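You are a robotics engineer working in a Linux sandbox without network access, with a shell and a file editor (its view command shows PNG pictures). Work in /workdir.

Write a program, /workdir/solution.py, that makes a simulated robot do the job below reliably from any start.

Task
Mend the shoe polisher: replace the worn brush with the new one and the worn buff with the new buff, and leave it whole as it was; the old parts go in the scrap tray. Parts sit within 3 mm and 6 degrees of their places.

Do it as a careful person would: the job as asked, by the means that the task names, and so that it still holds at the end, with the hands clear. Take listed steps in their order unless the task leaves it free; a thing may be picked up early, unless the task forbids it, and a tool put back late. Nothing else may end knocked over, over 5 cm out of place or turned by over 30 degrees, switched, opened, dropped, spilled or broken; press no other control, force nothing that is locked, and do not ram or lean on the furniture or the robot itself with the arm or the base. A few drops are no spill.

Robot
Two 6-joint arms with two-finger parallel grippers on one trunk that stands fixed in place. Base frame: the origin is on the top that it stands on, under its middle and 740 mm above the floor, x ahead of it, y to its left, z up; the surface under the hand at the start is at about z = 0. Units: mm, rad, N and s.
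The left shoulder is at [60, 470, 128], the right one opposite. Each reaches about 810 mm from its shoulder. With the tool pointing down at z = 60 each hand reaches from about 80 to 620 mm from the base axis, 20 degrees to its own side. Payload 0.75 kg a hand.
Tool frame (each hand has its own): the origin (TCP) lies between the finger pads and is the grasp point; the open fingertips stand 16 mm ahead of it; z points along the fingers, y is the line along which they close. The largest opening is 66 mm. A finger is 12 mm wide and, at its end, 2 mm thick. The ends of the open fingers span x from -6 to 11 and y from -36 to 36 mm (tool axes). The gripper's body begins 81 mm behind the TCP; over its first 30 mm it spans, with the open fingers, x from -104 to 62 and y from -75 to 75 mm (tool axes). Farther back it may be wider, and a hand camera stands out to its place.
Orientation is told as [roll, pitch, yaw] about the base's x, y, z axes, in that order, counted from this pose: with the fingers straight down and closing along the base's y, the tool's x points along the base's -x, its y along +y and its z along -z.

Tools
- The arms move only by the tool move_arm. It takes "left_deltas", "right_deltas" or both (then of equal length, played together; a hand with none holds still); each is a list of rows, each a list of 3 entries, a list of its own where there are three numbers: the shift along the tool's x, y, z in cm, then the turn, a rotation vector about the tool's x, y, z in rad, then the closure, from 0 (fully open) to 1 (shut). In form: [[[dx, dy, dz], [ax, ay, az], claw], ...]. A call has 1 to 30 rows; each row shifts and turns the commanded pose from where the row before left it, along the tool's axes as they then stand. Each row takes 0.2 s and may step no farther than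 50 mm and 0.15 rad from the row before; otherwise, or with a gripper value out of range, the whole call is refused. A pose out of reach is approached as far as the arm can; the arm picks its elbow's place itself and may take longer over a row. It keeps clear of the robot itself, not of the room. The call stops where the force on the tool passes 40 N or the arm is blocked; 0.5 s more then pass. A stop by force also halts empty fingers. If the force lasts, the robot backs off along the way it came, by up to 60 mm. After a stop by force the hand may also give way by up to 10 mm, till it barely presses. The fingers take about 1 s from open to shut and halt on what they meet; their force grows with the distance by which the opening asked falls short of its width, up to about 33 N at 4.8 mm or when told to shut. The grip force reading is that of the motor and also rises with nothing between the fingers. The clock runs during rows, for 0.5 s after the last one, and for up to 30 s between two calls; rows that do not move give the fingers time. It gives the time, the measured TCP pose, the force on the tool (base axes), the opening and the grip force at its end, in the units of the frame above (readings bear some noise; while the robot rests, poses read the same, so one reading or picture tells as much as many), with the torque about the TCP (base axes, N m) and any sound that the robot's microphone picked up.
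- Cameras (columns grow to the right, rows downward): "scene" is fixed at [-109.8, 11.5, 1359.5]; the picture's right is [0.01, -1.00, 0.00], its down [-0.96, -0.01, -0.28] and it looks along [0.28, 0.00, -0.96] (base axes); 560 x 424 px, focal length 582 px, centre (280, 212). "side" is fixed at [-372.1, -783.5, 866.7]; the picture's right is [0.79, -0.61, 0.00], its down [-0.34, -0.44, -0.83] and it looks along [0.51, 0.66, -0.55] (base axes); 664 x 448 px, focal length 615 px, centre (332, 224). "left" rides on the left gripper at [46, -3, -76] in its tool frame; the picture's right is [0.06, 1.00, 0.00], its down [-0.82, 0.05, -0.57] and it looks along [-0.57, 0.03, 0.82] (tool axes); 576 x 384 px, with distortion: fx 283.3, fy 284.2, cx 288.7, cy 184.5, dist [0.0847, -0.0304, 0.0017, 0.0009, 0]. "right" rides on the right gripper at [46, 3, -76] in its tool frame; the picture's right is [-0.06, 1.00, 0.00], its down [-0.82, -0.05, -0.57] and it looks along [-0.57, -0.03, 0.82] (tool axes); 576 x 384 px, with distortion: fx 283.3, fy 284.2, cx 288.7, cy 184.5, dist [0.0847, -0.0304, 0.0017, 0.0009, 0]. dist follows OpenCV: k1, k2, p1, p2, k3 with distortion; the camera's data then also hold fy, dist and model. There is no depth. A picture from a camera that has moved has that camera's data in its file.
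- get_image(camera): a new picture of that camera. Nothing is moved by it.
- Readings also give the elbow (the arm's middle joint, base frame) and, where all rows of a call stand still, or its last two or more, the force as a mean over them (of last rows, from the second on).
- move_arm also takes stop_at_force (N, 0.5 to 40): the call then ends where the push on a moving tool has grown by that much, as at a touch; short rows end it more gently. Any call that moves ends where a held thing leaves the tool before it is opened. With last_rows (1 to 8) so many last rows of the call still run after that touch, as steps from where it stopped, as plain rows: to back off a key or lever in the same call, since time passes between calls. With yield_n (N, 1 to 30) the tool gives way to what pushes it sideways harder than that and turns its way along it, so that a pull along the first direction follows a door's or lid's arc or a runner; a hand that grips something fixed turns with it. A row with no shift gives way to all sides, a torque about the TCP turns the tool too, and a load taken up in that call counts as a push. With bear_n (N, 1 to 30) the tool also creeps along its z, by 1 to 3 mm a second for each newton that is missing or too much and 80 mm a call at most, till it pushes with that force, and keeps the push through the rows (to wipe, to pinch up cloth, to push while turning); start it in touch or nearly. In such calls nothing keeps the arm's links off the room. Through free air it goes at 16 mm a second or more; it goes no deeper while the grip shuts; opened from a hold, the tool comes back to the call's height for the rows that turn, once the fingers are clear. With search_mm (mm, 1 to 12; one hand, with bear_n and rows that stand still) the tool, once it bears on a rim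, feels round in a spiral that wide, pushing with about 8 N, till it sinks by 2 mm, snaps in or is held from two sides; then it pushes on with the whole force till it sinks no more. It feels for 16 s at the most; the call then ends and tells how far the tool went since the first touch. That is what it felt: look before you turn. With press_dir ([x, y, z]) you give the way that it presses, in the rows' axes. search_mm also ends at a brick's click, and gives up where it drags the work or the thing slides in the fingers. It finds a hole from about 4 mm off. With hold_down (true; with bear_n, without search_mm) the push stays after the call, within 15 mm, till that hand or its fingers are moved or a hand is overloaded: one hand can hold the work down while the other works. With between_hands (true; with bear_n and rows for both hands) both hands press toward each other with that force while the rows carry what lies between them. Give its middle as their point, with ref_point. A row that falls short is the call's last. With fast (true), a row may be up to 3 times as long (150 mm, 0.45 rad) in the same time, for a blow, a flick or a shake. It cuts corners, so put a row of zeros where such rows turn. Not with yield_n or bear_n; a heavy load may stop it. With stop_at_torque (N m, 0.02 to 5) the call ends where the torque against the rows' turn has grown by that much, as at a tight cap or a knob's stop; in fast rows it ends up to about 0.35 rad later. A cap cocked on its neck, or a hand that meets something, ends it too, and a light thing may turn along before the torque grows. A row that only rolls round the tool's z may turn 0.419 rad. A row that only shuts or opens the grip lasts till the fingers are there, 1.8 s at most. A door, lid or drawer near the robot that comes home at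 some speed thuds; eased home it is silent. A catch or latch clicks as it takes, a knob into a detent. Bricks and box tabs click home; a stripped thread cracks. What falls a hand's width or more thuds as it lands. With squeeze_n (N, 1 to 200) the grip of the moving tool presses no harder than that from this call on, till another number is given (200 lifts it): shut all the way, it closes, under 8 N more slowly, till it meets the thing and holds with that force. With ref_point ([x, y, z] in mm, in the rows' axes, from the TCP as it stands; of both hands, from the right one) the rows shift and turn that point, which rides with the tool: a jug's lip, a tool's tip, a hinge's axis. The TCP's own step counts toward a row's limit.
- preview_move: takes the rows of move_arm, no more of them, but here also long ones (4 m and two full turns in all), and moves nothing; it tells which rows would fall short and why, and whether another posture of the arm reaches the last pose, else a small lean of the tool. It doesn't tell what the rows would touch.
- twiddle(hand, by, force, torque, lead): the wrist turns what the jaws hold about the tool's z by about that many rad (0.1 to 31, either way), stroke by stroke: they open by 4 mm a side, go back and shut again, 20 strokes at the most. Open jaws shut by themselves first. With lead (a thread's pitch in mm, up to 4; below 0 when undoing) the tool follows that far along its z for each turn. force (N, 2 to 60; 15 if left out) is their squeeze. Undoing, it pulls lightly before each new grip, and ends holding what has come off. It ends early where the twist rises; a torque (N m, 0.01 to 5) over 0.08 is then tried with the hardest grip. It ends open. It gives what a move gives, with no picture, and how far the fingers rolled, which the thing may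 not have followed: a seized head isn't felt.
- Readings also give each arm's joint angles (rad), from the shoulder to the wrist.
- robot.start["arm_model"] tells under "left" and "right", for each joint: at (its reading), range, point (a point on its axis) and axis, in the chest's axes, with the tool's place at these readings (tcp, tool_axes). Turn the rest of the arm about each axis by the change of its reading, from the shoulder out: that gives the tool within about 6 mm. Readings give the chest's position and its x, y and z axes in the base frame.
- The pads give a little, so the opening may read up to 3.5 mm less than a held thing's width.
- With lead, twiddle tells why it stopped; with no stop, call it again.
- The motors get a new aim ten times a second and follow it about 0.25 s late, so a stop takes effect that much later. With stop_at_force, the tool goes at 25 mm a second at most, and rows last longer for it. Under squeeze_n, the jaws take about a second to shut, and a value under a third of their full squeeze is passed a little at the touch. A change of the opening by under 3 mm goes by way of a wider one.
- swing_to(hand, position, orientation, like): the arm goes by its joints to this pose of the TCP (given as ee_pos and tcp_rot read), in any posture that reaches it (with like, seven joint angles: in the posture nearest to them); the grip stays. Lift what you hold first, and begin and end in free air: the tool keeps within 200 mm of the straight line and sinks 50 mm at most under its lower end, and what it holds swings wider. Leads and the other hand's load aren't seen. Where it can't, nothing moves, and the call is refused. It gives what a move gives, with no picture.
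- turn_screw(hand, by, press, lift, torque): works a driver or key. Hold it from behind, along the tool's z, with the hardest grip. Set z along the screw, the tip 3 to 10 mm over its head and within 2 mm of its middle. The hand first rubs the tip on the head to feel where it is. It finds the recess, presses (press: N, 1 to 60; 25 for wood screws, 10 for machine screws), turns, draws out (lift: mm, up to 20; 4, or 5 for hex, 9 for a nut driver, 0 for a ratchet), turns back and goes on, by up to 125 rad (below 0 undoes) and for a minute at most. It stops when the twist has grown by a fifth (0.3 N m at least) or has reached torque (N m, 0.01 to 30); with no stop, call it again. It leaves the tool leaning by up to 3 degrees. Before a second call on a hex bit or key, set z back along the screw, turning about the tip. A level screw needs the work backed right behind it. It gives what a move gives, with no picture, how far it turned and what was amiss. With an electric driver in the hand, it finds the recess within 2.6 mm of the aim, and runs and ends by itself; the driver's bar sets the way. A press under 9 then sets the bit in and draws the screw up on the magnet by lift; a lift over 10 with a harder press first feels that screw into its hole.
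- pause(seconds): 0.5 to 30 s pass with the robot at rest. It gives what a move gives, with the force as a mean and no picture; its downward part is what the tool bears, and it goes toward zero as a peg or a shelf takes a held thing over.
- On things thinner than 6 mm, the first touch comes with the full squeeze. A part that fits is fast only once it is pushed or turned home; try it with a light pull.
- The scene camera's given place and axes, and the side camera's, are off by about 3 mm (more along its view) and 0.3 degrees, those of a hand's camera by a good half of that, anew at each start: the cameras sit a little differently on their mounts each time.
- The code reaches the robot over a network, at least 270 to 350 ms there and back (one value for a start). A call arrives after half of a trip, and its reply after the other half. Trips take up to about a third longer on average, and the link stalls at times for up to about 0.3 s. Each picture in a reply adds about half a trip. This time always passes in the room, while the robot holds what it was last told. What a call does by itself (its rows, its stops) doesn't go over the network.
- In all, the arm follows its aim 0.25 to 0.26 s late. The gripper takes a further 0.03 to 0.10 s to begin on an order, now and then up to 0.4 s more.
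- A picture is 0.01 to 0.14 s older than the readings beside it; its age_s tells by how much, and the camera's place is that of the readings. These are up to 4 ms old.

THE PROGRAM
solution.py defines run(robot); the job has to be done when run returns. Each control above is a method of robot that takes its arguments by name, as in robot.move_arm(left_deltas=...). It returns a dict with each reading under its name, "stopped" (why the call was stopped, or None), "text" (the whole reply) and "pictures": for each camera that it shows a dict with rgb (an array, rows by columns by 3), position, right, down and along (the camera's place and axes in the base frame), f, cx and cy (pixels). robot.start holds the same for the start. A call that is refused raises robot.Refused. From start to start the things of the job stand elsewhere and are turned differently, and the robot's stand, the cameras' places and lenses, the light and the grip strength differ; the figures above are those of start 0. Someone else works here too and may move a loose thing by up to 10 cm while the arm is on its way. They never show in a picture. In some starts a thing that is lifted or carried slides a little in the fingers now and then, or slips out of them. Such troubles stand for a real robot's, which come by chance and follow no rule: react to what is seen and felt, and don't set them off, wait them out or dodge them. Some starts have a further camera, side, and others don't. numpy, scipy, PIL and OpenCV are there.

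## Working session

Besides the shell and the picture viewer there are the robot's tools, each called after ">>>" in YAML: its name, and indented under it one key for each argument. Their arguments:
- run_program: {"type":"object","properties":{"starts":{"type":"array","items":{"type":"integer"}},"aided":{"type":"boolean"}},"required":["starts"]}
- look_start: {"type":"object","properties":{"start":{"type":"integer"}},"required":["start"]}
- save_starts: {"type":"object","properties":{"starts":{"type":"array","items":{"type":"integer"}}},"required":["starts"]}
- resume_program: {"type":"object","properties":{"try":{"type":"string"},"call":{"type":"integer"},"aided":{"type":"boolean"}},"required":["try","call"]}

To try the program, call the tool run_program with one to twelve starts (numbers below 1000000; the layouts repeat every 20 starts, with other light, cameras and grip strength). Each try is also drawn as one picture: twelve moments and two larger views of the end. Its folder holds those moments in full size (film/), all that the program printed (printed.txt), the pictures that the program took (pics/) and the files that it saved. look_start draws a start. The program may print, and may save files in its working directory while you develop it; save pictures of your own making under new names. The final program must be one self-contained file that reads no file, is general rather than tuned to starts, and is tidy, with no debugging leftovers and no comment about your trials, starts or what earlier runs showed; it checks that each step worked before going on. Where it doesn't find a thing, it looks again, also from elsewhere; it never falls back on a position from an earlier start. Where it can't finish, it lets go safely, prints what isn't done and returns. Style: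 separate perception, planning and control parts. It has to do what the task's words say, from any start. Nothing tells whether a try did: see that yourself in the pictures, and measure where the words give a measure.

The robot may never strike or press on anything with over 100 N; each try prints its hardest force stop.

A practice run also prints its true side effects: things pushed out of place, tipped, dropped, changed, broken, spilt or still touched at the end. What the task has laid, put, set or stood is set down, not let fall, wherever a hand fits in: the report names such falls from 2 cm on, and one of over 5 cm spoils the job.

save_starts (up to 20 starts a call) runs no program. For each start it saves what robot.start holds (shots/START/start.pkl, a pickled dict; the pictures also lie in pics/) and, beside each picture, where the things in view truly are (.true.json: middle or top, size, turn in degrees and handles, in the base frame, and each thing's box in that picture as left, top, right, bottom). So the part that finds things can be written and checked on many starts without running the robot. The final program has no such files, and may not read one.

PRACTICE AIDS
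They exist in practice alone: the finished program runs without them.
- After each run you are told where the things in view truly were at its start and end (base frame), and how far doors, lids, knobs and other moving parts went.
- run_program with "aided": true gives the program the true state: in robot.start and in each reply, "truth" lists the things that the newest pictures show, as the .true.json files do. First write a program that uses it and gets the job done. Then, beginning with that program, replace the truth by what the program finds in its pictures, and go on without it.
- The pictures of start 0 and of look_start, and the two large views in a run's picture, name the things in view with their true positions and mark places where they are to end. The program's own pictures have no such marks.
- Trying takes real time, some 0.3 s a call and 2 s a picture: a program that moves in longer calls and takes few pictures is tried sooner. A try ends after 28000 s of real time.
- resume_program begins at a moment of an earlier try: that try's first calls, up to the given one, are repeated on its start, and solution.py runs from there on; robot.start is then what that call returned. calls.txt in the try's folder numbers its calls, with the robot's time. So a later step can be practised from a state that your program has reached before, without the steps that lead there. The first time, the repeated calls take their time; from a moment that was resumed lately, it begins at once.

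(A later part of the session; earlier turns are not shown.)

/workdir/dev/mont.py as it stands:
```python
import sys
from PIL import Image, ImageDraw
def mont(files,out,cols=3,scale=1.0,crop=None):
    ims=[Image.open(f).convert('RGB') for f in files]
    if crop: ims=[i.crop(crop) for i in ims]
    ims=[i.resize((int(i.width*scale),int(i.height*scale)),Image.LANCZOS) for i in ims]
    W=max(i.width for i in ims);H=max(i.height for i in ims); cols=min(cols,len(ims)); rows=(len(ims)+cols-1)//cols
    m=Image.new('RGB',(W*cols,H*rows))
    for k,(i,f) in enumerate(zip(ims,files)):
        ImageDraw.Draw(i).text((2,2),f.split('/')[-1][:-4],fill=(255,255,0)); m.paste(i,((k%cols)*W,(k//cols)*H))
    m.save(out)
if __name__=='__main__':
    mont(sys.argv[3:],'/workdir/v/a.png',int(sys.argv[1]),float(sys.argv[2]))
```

View /workdir/v/a.png

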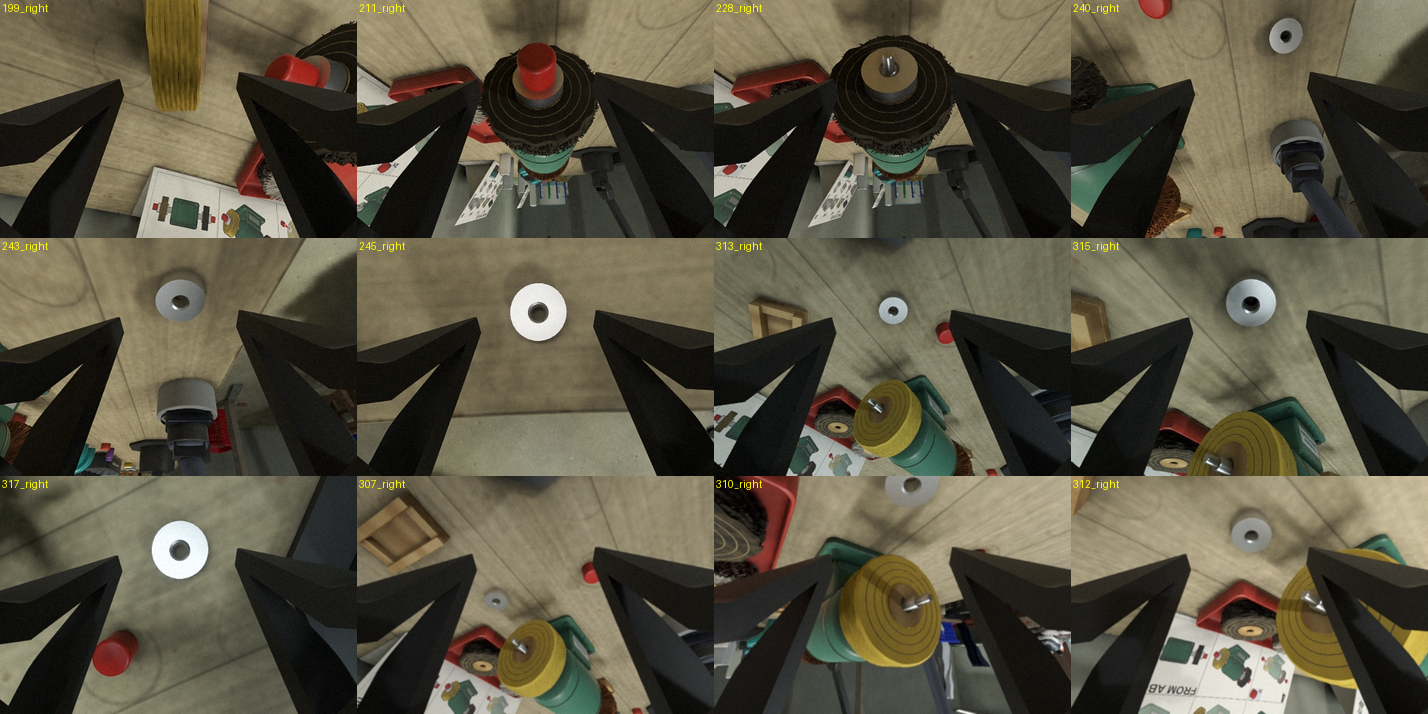

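>>> run_program:
  starts: [128364,973425,540186,211947,784308,36869,659750,402531,875210,193791,527638,948076]

```text
start 128364: the program ran to its end; ended at 618 s after 288 calls; force stops 0; side effects: none; picture: runs/050_start128364/film.png
truly, at the start (base frame, mm): new brush middle [397.0, 231.0, 63.0], turned 32.0 degrees; shaft spacer middle [235.0, 170.0, 95.0], turned 90.0 degrees; new buff middle [287.0, -319.0, 63.0], turned 7.0 degrees; shaft spacer middle [235.0, -120.0, 95.0], turned -90.0 degrees; end cap middle [235.0, 190.0, 95.0], turned 90.0 degrees; end cap middle [235.0, -140.0, 95.0], turned 90.0 degrees; worn brush middle [235.0, 144.0, 95.0], turned 90.0 degrees; worn buff middle [235.0, -94.0, 95.0], turned -90.0 degrees; scrap tray top [378.0, -55.0, 4.0], turned -99.0 degrees; wheel cradle middle [397.0, 231.0, 13.0], turned -58.0 degrees; scrap tray middle [378.0, -55.0, 15.0], turned -99.0 degrees; wheel cradle middle [287.0, -319.0, 13.0], turned -83.0 degrees; leaflet middle [586.0, 27.0, 133.0], turned -90.0 degrees; shoe nozzle middle [301.0, 535.0, 43.0], turned -90.0 degrees
truly, at the end (base frame, mm): new brush middle [235.0, 144.0, 95.0], turned 0.0 degrees; shaft spacer middle [235.0, 169.0, 95.0], turned 0.0 degrees; new buff middle [235.0, -94.0, 95.0], turned 180.0 degrees; shaft spacer middle [235.0, -119.0, 95.0], turned 0.0 degrees; end cap middle [235.0, 190.0, 95.0], turned 180.0 degrees; end cap middle [235.0, -140.0, 95.0], turned 0.0 degrees; worn brush middle [392.0, 13.0, 22.0], turned 81.0 degrees; worn buff middle [366.0, -128.0, 22.0], turned 103.0 degrees; scrap tray top [378.0, -55.0, 4.0], turned -99.0 degrees; shoe nozzle middle [301.0, 535.0, 43.0], turned -90.0 degrees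; short air tube middle [410.0, 535.0, 45.0], turned -90.0 degrees; shoe nozzle middle [301.0, 615.0, 43.0], turned -90.0 degrees; wheel cradle middle [287.0, -319.0, 13.0], turned -83.0 degrees; long air tube middle [410.0, 615.0, 70.0], turned -90.0 degrees; timer knob middle [195.0, 535.0, 9.0], turned -90.0 degrees; scent cartridge middle [195.0, 615.0, 20.0], turned -90.0 degrees

start 973425: the program ran to its end; ended at 634 s after 292 calls; force stops 0; side effects: none; picture: runs/050_start973425/film.png
truly, at the start (base frame, mm): new brush middle [279.0, 282.0, 63.0], turned -38.0 degrees; shaft spacer middle [235.0, 170.0, 95.0], turned 90.0 degrees; new buff middle [286.0, -353.0, 63.0], turned -20.0 degrees; shaft spacer middle [235.0, -120.0, 95.0], turned -90.0 degrees; end cap middle [235.0, 190.0, 95.0], turned 90.0 degrees; end cap middle [235.0, -140.0, 95.0], turned 90.0 degrees; worn brush middle [235.0, 144.0, 95.0], turned 90.0 degrees; worn buff middle [235.0, -94.0, 95.0], turned -90.0 degrees; scrap tray top [405.0, 25.0, 4.0], turned -90.0 degrees; wheel cradle middle [279.0, 282.0, 13.0], turned -128.0 degrees; scrap tray middle [405.0, 25.0, 15.0], turned -90.0 degrees; leaflet middle [584.0, 25.0, 133.0], turned -90.0 degrees; wheel cradle middle [286.0, -353.0, 13.0], turned -110.0 degrees; shoe nozzle middle [301.0, 535.0, 43.0], turned -90.0 degrees; short air tube middle [410.0, 535.0, 45.0], turned -90.0 degrees
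truly, at the end (base frame, mm): new brush middle [235.0, 144.0, 95.0], turned 0.0 degrees; shaft spacer middle [235.0, 169.0, 95.0], turned 180.0 degrees; new buff middle [235.0, -94.0, 95.0], turned -5.0 degrees; shaft spacer middle [235.0, -119.0, 95.0], turned 179.0 degrees; end cap middle [235.0, 190.0, 95.0], turned 180.0 degrees; end cap middle [235.0, -140.0, 95.0], turned 0.0 degrees; worn brush middle [406.0, 84.0, 22.0], turned 91.0 degrees; worn buff middle [404.0, -52.0, 22.0], turned 88.0 degrees; scrap tray top [405.0, 25.0, 4.0], turned -90.0 degrees; shoe nozzle middle [301.0, 535.0, 43.0], turned -90.0 degrees; wheel cradle middle [286.0, -353.0, 13.0], turned -110.0 degrees; short air tube middle [410.0, 535.0, 45.0], turned -90.0 degrees; shoe nozzle middle [301.0, 615.0, 43.0], turned -90.0 degrees; long air tube middle [410.0, 615.0, 70.0], turned -90.0 degrees; timer knob middle [195.0, 535.0, 9.0], turned -90.0 degrees; wheel cradle middle [279.0, 282.0, 13.0], turned -128.0 degrees

start 540186: the program ran to its end; ended at 649 s after 304 calls; force stops 0; side effects: none; picture: runs/050_start540186/film.png
truly, at the start (base frame, mm): new brush middle [360.0, 341.0, 63.0], turned 1.0 degrees; shaft spacer middle [285.0, 120.0, 95.0], turned 90.0 degrees; new buff middle [425.0, -354.0, 63.0], turned 29.0 degrees; shaft spacer middle [285.0, -170.0, 95.0], turned -90.0 degrees; end cap middle [285.0, 140.0, 95.0], turned 90.0 degrees; end cap middle [285.0, -190.0, 95.0], turned 90.0 degrees; worn brush middle [285.0, 94.0, 95.0], turned 90.0 degrees; worn buff middle [285.0, -144.0, 95.0], turned -90.0 degrees; scrap tray top [439.0, -125.0, 4.0], turned -86.0 degrees; scrap tray middle [439.0, -125.0, 15.0], turned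 -86.0 degrees; wheel cradle middle [360.0, 341.0, 13.0], turned -89.0 degrees; wheel cradle middle [425.0, -354.0, 13.0], turned -61.0 degrees; leaflet middle [637.0, -38.0, 133.0], turned -91.0 degrees
truly, at the end (base frame, mm): new brush middle [285.0, 94.0, 95.0], turned 0.0 degrees; shaft spacer middle [285.0, 119.0, 95.0], turned 0.0 degrees; new buff middle [285.0, -144.0, 95.0], turned 180.0 degrees; shaft spacer middle [285.0, -170.0, 95.0], turned 0.0 degrees; end cap middle [285.0, 140.0, 95.0], turned 180.0 degrees; end cap middle [285.0, -190.0, 95.0], turned -180.0 degrees; worn brush middle [435.0, -56.0, 22.0], turned 95.0 degrees; worn buff middle [446.0, -193.0, 22.0], turned -87.0 degrees; scrap tray top [439.0, -125.0, 4.0], turned -86.0 degrees; shoe nozzle middle [351.0, 485.0, 43.0], turned -90.0 degrees; shoe nozzle middle [351.0, 565.0, 43.0], turned -90.0 degrees; timer knob middle [245.0, 485.0, 9.0], turned -90.0 degrees; long air tube middle [460.0, 565.0, 70.0], turned -90.0 degrees; short air tube middle [460.0, 485.0, 45.0], turned -90.0 degrees; scent cartridge middle [245.0, 565.0, 20.0], turned -90.0 degrees; wheel cradle middle [360.0, 341.0, 13.0], turned -89.0 degrees

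start 211947: the program ran to its end; ended at 697 s after 312 calls; force stops 0; side effects: none; picture: runs/050_start211947/film.png
truly, at the start (base frame, mm): new brush middle [316.0, 270.0, 63.0], turned -30.0 degrees; shaft spacer middle [285.0, 170.0, 95.0], turned 90.0 degrees; new buff middle [338.0, -319.0, 63.0], turned 21.0 degrees; shaft spacer middle [285.0, -120.0, 95.0], turned -90.0 degrees; end cap middle [285.0, 190.0, 95.0], turned 90.0 degrees; end cap middle [285.0, -140.0, 95.0], turned 90.0 degrees; worn brush middle [285.0, 144.0, 95.0], turned 90.0 degrees; worn buff middle [285.0, -94.0, 95.0], turned -90.0 degrees; scrap tray top [428.0, -59.0, 4.0], turned 83.0 degrees; wheel cradle middle [316.0, 270.0, 13.0], turned -120.0 degrees; scrap tray middle [428.0, -59.0, 15.0], turned 83.0 degrees; wheel cradle middle [338.0, -319.0, 13.0], turned -69.0 degrees; leaflet middle [634.0, 25.0, 133.0], turned -90.0 degrees
truly, at the end (base frame, mm): new brush middle [285.0, 144.0, 95.0], turned 0.0 degrees; shaft spacer middle [285.0, 169.0, 95.0], turned 180.0 degrees; new buff middle [285.0, -94.0, 95.0], turned 180.0 degrees; shaft spacer middle [285.0, -119.0, 95.0], turned 180.0 degrees; end cap middle [285.0, 190.0, 95.0], turned 180.0 degrees; end cap middle [285.0, -140.0, 95.0], turned 0.0 degrees; worn brush middle [436.0, 6.0, 22.0], turned 83.0 degrees; worn buff middle [417.0, -130.0, 22.0], turned 104.0 degrees; scrap tray top [428.0, -59.0, 4.0], turned 83.0 degrees; shoe nozzle middle [351.0, 535.0, 43.0], turned -90.0 degrees; timer knob middle [245.0, 535.0, 9.0], turned -90.0 degrees; wheel cradle middle [338.0, -319.0, 13.0], turned -69.0 degrees; wheel cradle middle [323.0, 283.0, 13.0], turned -120.0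 degrees
Trying again: the buff spacer slipped out of the fingers.

start 784308: the program ran to its end; ended at 625 s after 296 calls; force stops 0; side effects: none; picture: runs/050_start784308/film.png
truly, at the start (base frame, mm): new brush middle [280.0, 312.0, 63.0], turned 39.0 degrees; shaft spacer middle [235.0, 170.0, 95.0], turned 90.0 degrees; new buff middle [401.0, -284.0, 63.0], turned -27.0 degrees; shaft spacer middle [235.0, -120.0, 95.0], turned -90.0 degrees; end cap middle [235.0, 190.0, 95.0], turned 90.0 degrees; end cap middle [235.0, -140.0, 95.0], turned 90.0 degrees; worn brush middle [235.0, 144.0, 95.0], turned 90.0 degrees; worn buff middle [235.0, -94.0, 95.0], turned -90.0 degrees; scrap tray top [405.0, 25.0, 4.0], turned -90.0 degrees; scrap tray middle [405.0, 25.0, 15.0], turned -90.0 degrees; wheel cradle middle [280.0, 312.0, 13.0], turned -51.0 degrees; wheel cradle middle [401.0, -284.0, 13.0], turned -117.0 degrees; leaflet middle [588.0, 30.0, 133.0], turned -91.0 degrees
truly, at the end (base frame, mm): new brush middle [235.0, 144.0, 95.0], turned 180.0 degrees; shaft spacer middle [235.0, 170.0, 95.0], turned 179.0 degrees; new buff middle [235.0, -94.0, 95.0], turned 0.0 degrees; shaft spacer middle [235.0, -119.0, 95.0], turned -180.0 degrees; end cap middle [235.0, 190.0, 95.0], turned 180.0 degrees; end cap middle [235.0, -140.0, 95.0], turned 0.0 degrees; worn brush middle [406.0, 94.0, 22.0], turned 90.0 degrees; worn buff middle [405.0, -46.0, 22.0], turned 88.0 degrees; scrap tray top [405.0, 25.0, 4.0], turned -90.0 degrees; shoe nozzle middle [301.0, 535.0, 43.0], turned -90.0 degrees; short air tube middle [410.0, 535.0, 45.0], turned -90.0 degrees; shoe nozzle middle [301.0, 615.0, 43.0], turned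 -90.0 degrees; long air tube middle [410.0, 615.0, 70.0], turned -90.0 degrees; wheel cradle middle [280.0, 312.0, 13.0], turned -51.0 degrees; timer knob middle [195.0, 535.0, 9.0], turned -90.0 degrees; wheel cradle middle [401.0, -284.0, 13.0], turned -117.0 degrees

start 36869: the program ran to its end; ended at 648 s after 299 calls; force stops 0; side effects: none; picture: runs/050_start36869/film.png
truly, at the start (base frame, mm): new brush middle [384.0, 216.0, 63.0], turned -26.0 degrees; shaft spacer middle [285.0, 20.0, 95.0], turned 90.0 degrees; new buff middle [480.0, -425.0, 63.0], turned -22.0 degrees; shaft spacer middle [285.0, -270.0, 95.0], turned -90.0 degrees; end cap middle [285.0, 40.0, 95.0], turned 90.0 degrees; end cap middle [285.0, -290.0, 95.0], turned 90.0 degrees; worn brush middle [285.0, -6.0, 95.0], turned 90.0 degrees; worn buff middle [285.0, -244.0, 95.0], turned -90.0 degrees; scrap tray top [455.0, -125.0, 4.0], turned -90.0 degrees; long air tube middle [460.0, 465.0, 70.0], turned -90.0 degrees; shoe nozzle middle [351.0, 465.0, 43.0], turned -90.0 degrees; shoe nozzle middle [351.0, 385.0, 43.0], turned -90.0 degrees; short air tube middle [460.0, 385.0, 45.0], turned -90.0 degrees; scent cartridge middle [245.0, 465.0, 20.0], turned -90.0 degrees; timer knob middle [245.0, 385.0, 9.0], turned -90.0 degrees; shoe dryer base middle [350.0, 695.0, 38.0], turned -90.0 degrees
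truly, at the end (base frame, mm): new brush middle [285.0, -6.0, 95.0], turned -180.0 degrees; shaft spacer middle [285.0, 19.0, 95.0], turned 0.0 degrees; new buff middle [285.0, -244.0, 95.0], turned 180.0 degrees; shaft spacer middle [285.0, -269.0, 95.0], turned 0.0 degrees; end cap middle [285.0, 40.0, 95.0], turned 180.0 degrees; end cap middle [285.0, -290.0, 95.0], turned 180.0 degrees; worn brush middle [462.0, -58.0, 22.0], turned 75.0 degrees; worn buff middle [457.0, -192.0, 22.0], turned 89.0 degrees; scrap tray top [455.0, -125.0, 4.0], turned -90.0 degrees; shoe nozzle middle [351.0, 465.0, 43.0], turned -90.0 degrees; shoe nozzle middle [351.0, 385.0, 43.0], turned -90.0 degrees; scent cartridge middle [245.0, 465.0, 20.0], turned -90.0 degrees; long air tube middle [460.0, 465.0, 70.0], turned -90.0 degrees; timer knob middle [245.0, 385.0, 9.0], turned -90.0 degrees; short air tube middle [460.0, 385.0, 45.0], turned -90.0 degrees; wheel cradle middle [480.0, -425.0, 13.0], turned -112.0 degrees

start 659750: the program ran to its end; ended at 745 s after 337 calls; force stops 0; side effects: none; picture: runs/050_start659750/film.png
truly, at the start (base frame, mm): new brush middle [324.0, 235.0, 63.0], turned -3.0 degrees; shaft spacer middle [285.0, 20.0, 95.0], turned 90.0 degrees; new buff middle [351.0, -415.0, 63.0], turned 34.0 degrees; shaft spacer middle [285.0, -270.0, 95.0], turned -90.0 degrees; end cap middle [285.0, 40.0, 95.0], turned 90.0 degrees; end cap middle [285.0, -290.0, 95.0], turned 90.0 degrees; worn brush middle [285.0, -6.0, 95.0], turned 90.0 degrees; worn buff middle [285.0, -244.0, 95.0], turned -90.0 degrees; scrap tray top [339.0, 28.0, 4.0], turned -19.0 degrees; scrap tray middle [339.0, 28.0, 15.0], turned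 -19.0 degrees; wheel cradle middle [324.0, 235.0, 13.0], turned -93.0 degrees; wheel cradle middle [351.0, -415.0, 13.0], turned -56.0 degrees; leaflet middle [622.0, -116.0, 133.0], turned -91.0 degrees; shoe nozzle middle [351.0, 385.0, 43.0], turned -90.0 degrees; timer knob middle [245.0, 385.0, 9.0], turned -90.0 degrees; short air tube middle [460.0, 385.0, 45.0], turned -90.0 degrees
truly, at the end (base frame, mm): new brush middle [285.0, -6.0, 95.0], turned 0.0 degrees; shaft spacer middle [285.0, 20.0, 95.0], turned 0.0 degrees; new buff middle [285.0, -244.0, 95.0], turned 180.0 degrees; shaft spacer middle [285.0, -269.0, 95.0], turned 180.0 degrees; end cap middle [285.0, 40.0, 95.0], turned 1.0 degrees; end cap middle [285.0, -290.0, 95.0], turned 0.0 degrees; worn brush middle [272.0, 49.0, 22.0], turned 155.0 degrees; worn buff middle [399.0, 6.0, 22.0], turned 116.0 degrees; shoe nozzle middle [351.0, 465.0, 43.0], turned -90.0 degrees; shoe nozzle middle [351.0, 385.0, 43.0], turned -90.0 degrees; scent cartridge middle [245.0, 465.0, 20.0], turned -90.0 degrees; long air tube middle [460.0, 465.0, 70.0], turned -90.0 degrees; wheel cradle middle [351.0, -415.0, 13.0], turned -56.0 degrees; timer knob middle [245.0, 385.0, 9.0], turned -90.0 degrees; short air tube middle [460.0, 385.0, 45.0], turned -90.0 degrees; wheel cradle middle [324.0, 235.0, 13.0], turned -93.0 degrees
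Trying again: the brush spacer slipped out of the fingers.

start 402531: the program ran to its end; ended at 738 s after 345 calls; force stops 0; side effects: none; picture: runs/050_start402531/film.png
truly, at the start (base frame, mm): new brush middle [191.0, 312.0, 63.0], turned -34.0 degrees; shaft spacer middle [185.0, 170.0, 95.0], turned 90.0 degrees; new buff middle [215.0, -196.0, 63.0], turned -1.0 degrees; shaft spacer middle [185.0, -120.0, 95.0], turned -90.0 degrees; end cap middle [185.0, 190.0, 95.0], turned 90.0 degrees; end cap middle [185.0, -140.0, 95.0], turned 90.0 degrees; worn brush middle [185.0, 144.0, 95.0], turned 90.0 degrees; worn buff middle [185.0, -94.0, 95.0], turned -90.0 degrees; scrap tray top [329.0, 73.0, 4.0], turned 82.0 degrees; scrap tray middle [329.0, 73.0, 15.0], turned 82.0 degrees; wheel cradle middle [215.0, -196.0, 13.0], turned -91.0 degrees; wheel cradle middle [191.0, 312.0, 13.0], turned -124.0 degrees; leaflet middle [541.0, 103.0, 133.0], turned -90.0 degrees; shoe nozzle middle [251.0, 535.0, 43.0], turned -90.0 degrees; short air tube middle [360.0, 535.0, 45.0], turned -90.0 degrees
truly, at the end (base frame, mm): new brush middle [185.0, 144.0, 95.0], turned 0.0 degrees; shaft spacer middle [185.0, 169.0, 95.0], turned 180.0 degrees; new buff middle [185.0, -94.0, 95.0], turned 180.0 degrees; shaft spacer middle [185.0, -119.0, 95.0], turned 0.0 degrees; end cap middle [185.0, 190.0, 95.0], turned 0.0 degrees; end cap middle [185.0, -140.0, 95.0], turned 0.0 degrees; worn brush middle [341.0, 140.0, 22.0], turned 83.0 degrees; worn buff middle [318.0, 3.0, 22.0], turned 81.0 degrees; scrap tray top [329.0, 73.0, 4.0], turned 82.0 degrees; shoe nozzle middle [251.0, 535.0, 43.0], turned -90.0 degrees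; short air tube middle [360.0, 535.0, 45.0], turned -90.0 degrees; long air tube middle [360.0, 615.0, 70.0], turned -90.0 degrees; shoe nozzle middle [251.0, 615.0, 43.0], turned -90.0 degrees; wheel cradle middle [191.0, 311.0, 13.0], turned -124.0 degrees; timer knob middle [145.0, 535.0, 9.0], turned -90.0 degrees; scent cartridge middle [145.0, 615.0, 20.0], turned -90.0 degrees
Trying again: the new brush slipped out of the fingers.

start 875210: the program ran to its end; ended at 710 s after 311 calls; force stops 0; side effects: none; picture: runs/050_start875210/film.png
truly, at the start (base frame, mm): new brush middle [324.0, 235.0, 63.0], turned -3.0 degrees; shaft spacer middle [285.0, 20.0, 95.0], turned 90.0 degrees; new buff middle [351.0, -415.0, 63.0], turned 34.0 degrees; shaft spacer middle [285.0, -270.0, 95.0], turned -90.0 degrees; end cap middle [285.0, 40.0, 95.0], turned 90.0 degrees; end cap middle [285.0, -290.0, 95.0], turned 90.0 degrees; worn brush middle [285.0, -6.0, 95.0], turned 90.0 degrees; worn buff middle [285.0, -244.0, 95.0], turned -90.0 degrees; scrap tray top [339.0, 28.0, 4.0], turned -19.0 degrees; long air tube middle [460.0, 465.0, 70.0], turned -90.0 degrees; shoe nozzle middle [351.0, 465.0, 43.0], turned -90.0 degrees; shoe nozzle middle [351.0, 385.0, 43.0], turned -90.0 degrees; short air tube middle [460.0, 385.0, 45.0], turned -90.0 degrees; scent cartridge middle [245.0, 465.0, 20.0], turned -90.0 degrees; timer knob middle [245.0, 385.0, 9.0], turned -90.0 degrees; shoe dryer base middle [350.0, 695.0, 38.0], turned -90.0 degrees
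truly, at the end (base frame, mm): new brush middle [285.0, -6.0, 95.0], turned 0.0 degrees; shaft spacer middle [285.0, 20.0, 95.0], turned 0.0 degrees; new buff middle [285.0, -244.0, 95.0], turned -180.0 degrees; shaft spacer middle [285.0, -269.0, 95.0], turned -180.0 degrees; end cap middle [285.0, 40.0, 95.0], turned 180.0 degrees; end cap middle [285.0, -290.0, 95.0], turned 0.0 degrees; worn brush middle [267.0, 53.0, 22.0], turned 155.0 degrees; worn buff middle [394.0, 7.0, 22.0], turned 117.0 degrees; scrap tray top [339.0, 28.0, 4.0], turned -19.0 degrees; shoe nozzle middle [351.0, 465.0, 43.0], turned -90.0 degrees; shoe nozzle middle [351.0, 385.0, 43.0], turned -90.0 degrees; scent cartridge middle [245.0, 465.0, 20.0], turned -90.0 degrees; long air tube middle [460.0, 465.0, 70.0], turned -90.0 degrees; wheel cradle middle [351.0, -415.0, 13.0], turned -56.0 degrees; timer knob middle [245.0, 385.0, 9.0], turned -90.0 degrees; short air tube middle [460.0, 385.0, 45.0], turned -90.0 degrees

start 193791: the program ran to its end; ended at 663 s after 312 calls; force stops 0; side effects: none; picture: runs/050_start193791/film.png
truly, at the start (base frame, mm): new brush middle [191.0, 312.0, 63.0], turned -34.0 degrees; shaft spacer middle [185.0, 170.0, 95.0], turned 90.0 degrees; new buff middle [215.0, -196.0, 63.0], turned -1.0 degrees; shaft spacer middle [185.0, -120.0, 95.0], turned -90.0 degrees; end cap middle [185.0, 190.0, 95.0], turned 90.0 degrees; end cap middle [185.0, -140.0, 95.0], turned 90.0 degrees; worn brush middle [185.0, 144.0, 95.0], turned 90.0 degrees; worn buff middle [185.0, -94.0, 95.0], turned -90.0 degrees; scrap tray top [329.0, 73.0, 4.0], turned 82.0 degrees; wheel cradle middle [191.0, 312.0, 13.0], turned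 -124.0 degrees; leaflet middle [541.0, 103.0, 133.0], turned -90.0 degrees; scrap tray middle [329.0, 73.0, 15.0], turned 82.0 degrees; short air tube middle [360.0, 535.0, 45.0], turned -90.0 degrees; shoe nozzle middle [251.0, 535.0, 43.0], turned -90.0 degrees; long air tube middle [360.0, 615.0, 70.0], turned -90.0 degrees; wheel cradle middle [215.0, -196.0, 13.0], turned -91.0 degrees
truly, at the end (base frame, mm): new brush middle [185.0, 144.0, 95.0], turned 180.0 degrees; shaft spacer middle [185.0, 169.0, 95.0], turned 0.0 degrees; new buff middle [185.0, -94.0, 95.0], turned 0.0 degrees; shaft spacer middle [185.0, -119.0, 95.0], turned 0.0 degrees; end cap middle [185.0, 190.0, 95.0], turned 0.0 degrees; end cap middle [185.0, -140.0, 95.0], turned 0.0 degrees; worn brush middle [342.0, 140.0, 22.0], turned 83.0 degrees; worn buff middle [319.0, 6.0, 22.0], turned 103.0 degrees; scrap tray top [329.0, 73.0, 4.0], turned 82.0 degrees; shoe nozzle middle [251.0, 535.0, 43.0], turned -90.0 degrees; short air tube middle [360.0, 535.0, 45.0], turned -90.0 degrees; long air tube middle [360.0, 615.0, 70.0], turned -90.0 degrees; shoe nozzle middle [251.0, 615.0, 43.0], turned -90.0 degrees; wheel cradle middle [191.0, 312.0, 13.0], turned -124.0 degrees; timer knob middle [145.0, 535.0, 9.0], turned -90.0 degrees; wheel cradle middle [214.0, -229.0, 13.0], turned -93.0 degrees

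start 527638: the program ran to its end; ended at 663 s after 307 calls; force stops 0; side effects: none; picture: runs/050_start527638/film.png
truly, at the start (base frame, mm): new brush middle [258.0, 146.0, 63.0], turned 2.0 degrees; shaft spacer middle [235.0, 70.0, 95.0], turned 90.0 degrees; new buff middle [295.0, -421.0, 63.0], turned -4.0 degrees; shaft spacer middle [235.0, -220.0, 95.0], turned -90.0 degrees; end cap middle [235.0, 90.0, 95.0], turned 90.0 degrees; end cap middle [235.0, -240.0, 95.0], turned 90.0 degrees; worn brush middle [235.0, 44.0, 95.0], turned 90.0 degrees; worn buff middle [235.0, -194.0, 95.0], turned -90.0 degrees; scrap tray top [405.0, -75.0, 4.0], turned -90.0 degrees; long air tube middle [410.0, 515.0, 70.0], turned -90.0 degrees; short air tube middle [410.0, 435.0, 45.0], turned -90.0 degrees; shoe nozzle middle [301.0, 435.0, 43.0], turned -90.0 degrees; shoe nozzle middle [301.0, 515.0, 43.0], turned -90.0 degrees; scrap tray middle [405.0, -75.0, 15.0], turned -90.0 degrees; timer knob middle [195.0, 435.0, 9.0], turned -90.0 degrees; wheel cradle middle [295.0, -421.0, 13.0], turned -94.0 degrees
truly, at the end (base frame, mm): new brush middle [235.0, 44.0, 95.0], turned -180.0 degrees; shaft spacer middle [235.0, 69.0, 95.0], turned -180.0 degrees; new buff middle [235.0, -194.0, 95.0], turned 180.0 degrees; shaft spacer middle [235.0, -219.0, 95.0], turned 180.0 degrees; end cap middle [235.0, 90.0, 95.0], turned 180.0 degrees; end cap middle [235.0, -240.0, 95.0], turned 0.0 degrees; worn brush middle [406.0, 8.0, 22.0], turned 90.0 degrees; worn buff middle [402.0, -133.0, 22.0], turned 89.0 degrees; scrap tray top [405.0, -75.0, 4.0], turned -90.0 degrees; shoe nozzle middle [301.0, 435.0, 43.0], turned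 -90.0 degrees; shoe nozzle middle [301.0, 515.0, 43.0], turned -90.0 degrees; long air tube middle [410.0, 515.0, 70.0], turned -90.0 degrees; short air tube middle [410.0, 435.0, 45.0], turned -90.0 degrees; wheel cradle middle [295.0, -421.0, 13.0], turned -94.0 degrees; timer knob middle [195.0, 435.0, 9.0], turned -90.0 degrees; wheel cradle middle [257.0, 175.0, 13.0], turned -88.0 degrees

start 948076: the program ran to its end; ended at 667 s after 311 calls; force stops 0; side effects: none; picture: runs/050_start948076/film.png
truly, at the start (base frame, mm): new brush middle [398.0, 387.0, 63.0], turned 23.0 degrees; shaft spacer middle [285.0, 170.0, 95.0], turned 90.0 degrees; new buff middle [311.0, -206.0, 63.0], turned 14.0 degrees; shaft spacer middle [285.0, -120.0, 95.0], turned -90.0 degrees; end cap middle [285.0, 190.0, 95.0], turned 90.0 degrees; end cap middle [285.0, -140.0, 95.0], turned 90.0 degrees; worn brush middle [285.0, 144.0, 95.0], turned 90.0 degrees; worn buff middle [285.0, -94.0, 95.0], turned -90.0 degrees; scrap tray top [455.0, 25.0, 4.0], turned -90.0 degrees; wheel cradle middle [398.0, 387.0, 13.0], turned -67.0 degrees; scrap tray middle [455.0, 25.0, 15.0], turned -90.0 degrees; wheel cradle middle [311.0, -206.0, 13.0], turned -76.0 degrees; shoe nozzle middle [351.0, 535.0, 43.0], turned -90.0 degrees; leaflet middle [640.0, 27.0, 133.0], turned -92.0 degrees
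truly, at the end (base frame, mm): new brush middle [285.0, 144.0, 95.0], turned 0.0 degrees; shaft spacer middle [285.0, 169.0, 95.0], turned 180.0 degrees; new buff middle [285.0, -94.0, 95.0], turned 180.0 degrees; shaft spacer middle [285.0, -119.0, 95.0], turned 0.0 degrees; end cap middle [285.0, 190.0, 95.0], turned 0.0 degrees; end cap middle [285.0, -140.0, 95.0], turned 0.0 degrees; worn brush middle [455.0, 93.0, 22.0], turned 91.0 degrees; worn buff middle [456.0, -51.0, 22.0], turned 89.0 degrees; scrap tray top [455.0, 25.0, 4.0], turned -90.0 degrees; shoe nozzle middle [351.0, 535.0, 43.0], turned -90.0 degrees; timer knob middle [245.0, 535.0, 9.0], turned -90.0 degrees; shoe nozzle middle [351.0, 615.0, 43.0], turned -90.0 degrees; wheel cradle middle [398.0, 387.0, 13.0], turned -67.0 degrees; short air tube middle [460.0, 535.0, 45.0], turned -90.0 degrees; scent cartridge middle [245.0, 615.0, 20.0], turned -90.0 degrees; long air tube middle [460.0, 615.0, 70.0], turned -90.0 degrees
```

```bash
cd /workdir; python3 - <<'EOF'
import sys,glob; sys.path.insert(0,'dev')
from mont import mont
fs=[]
for s in (659750,402531):
    g=sorted(glob.glob(f'runs/050_start{s}/film/*.png')); fs+=[g[0],g[-1]]
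mont(fs,'v/a.png',2,1.2)
EOF
cmp solution.py /tmp/final049.py && cmp solution.py runs/050_start948076/solution.py && cmp solution.py runs/049_start263452/solution.py && echo same
```

```text
same
```

View /workdir/v/a.png

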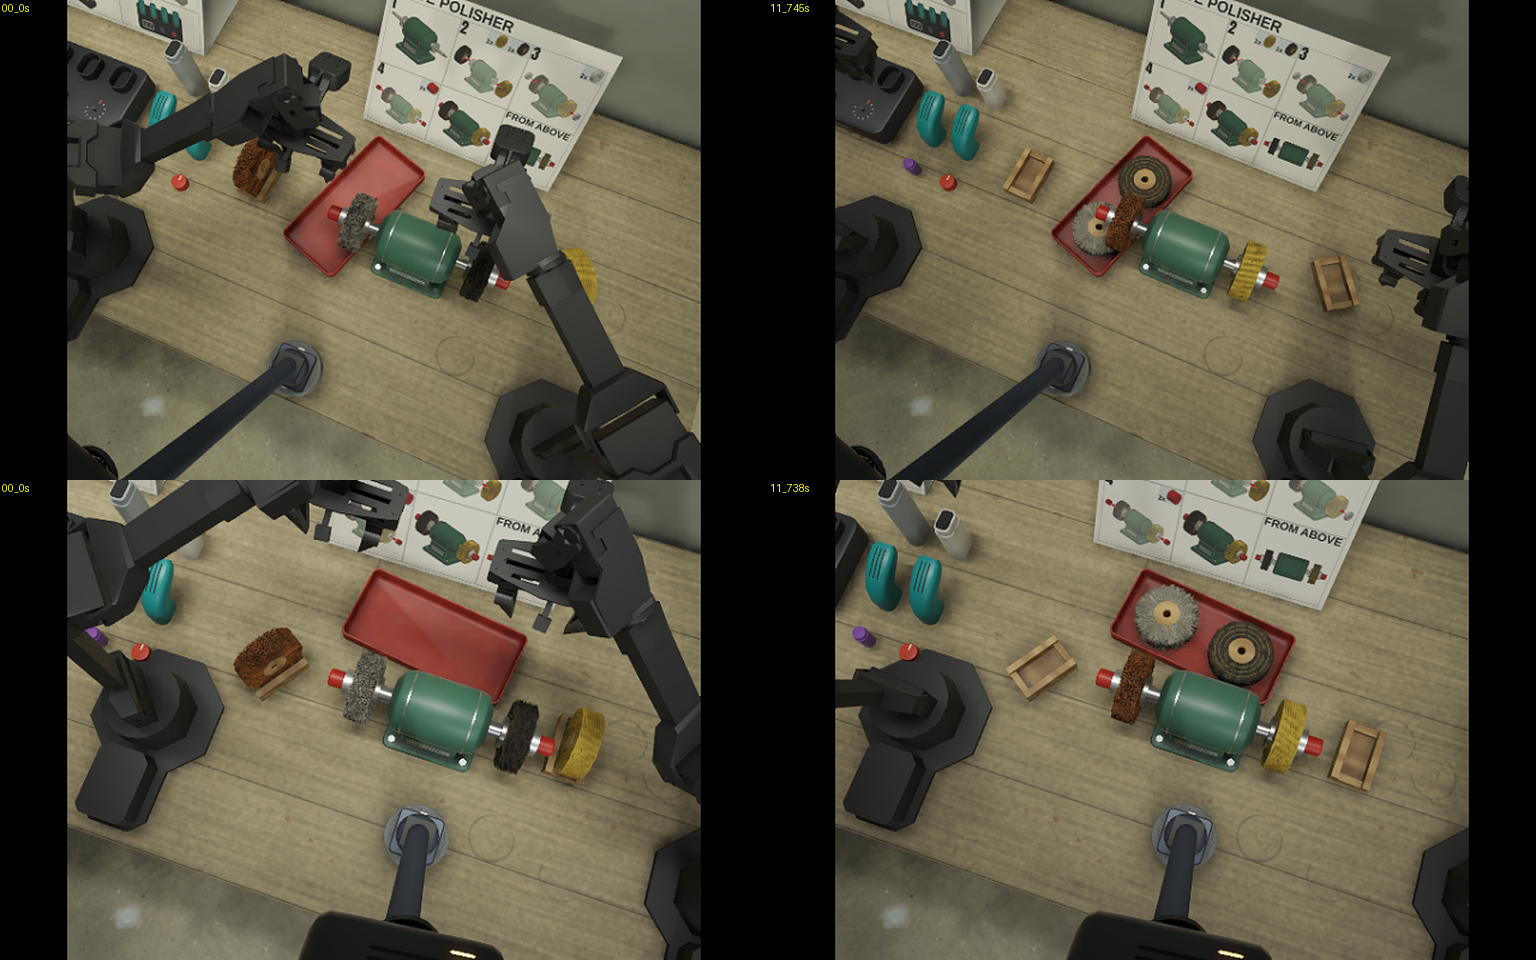

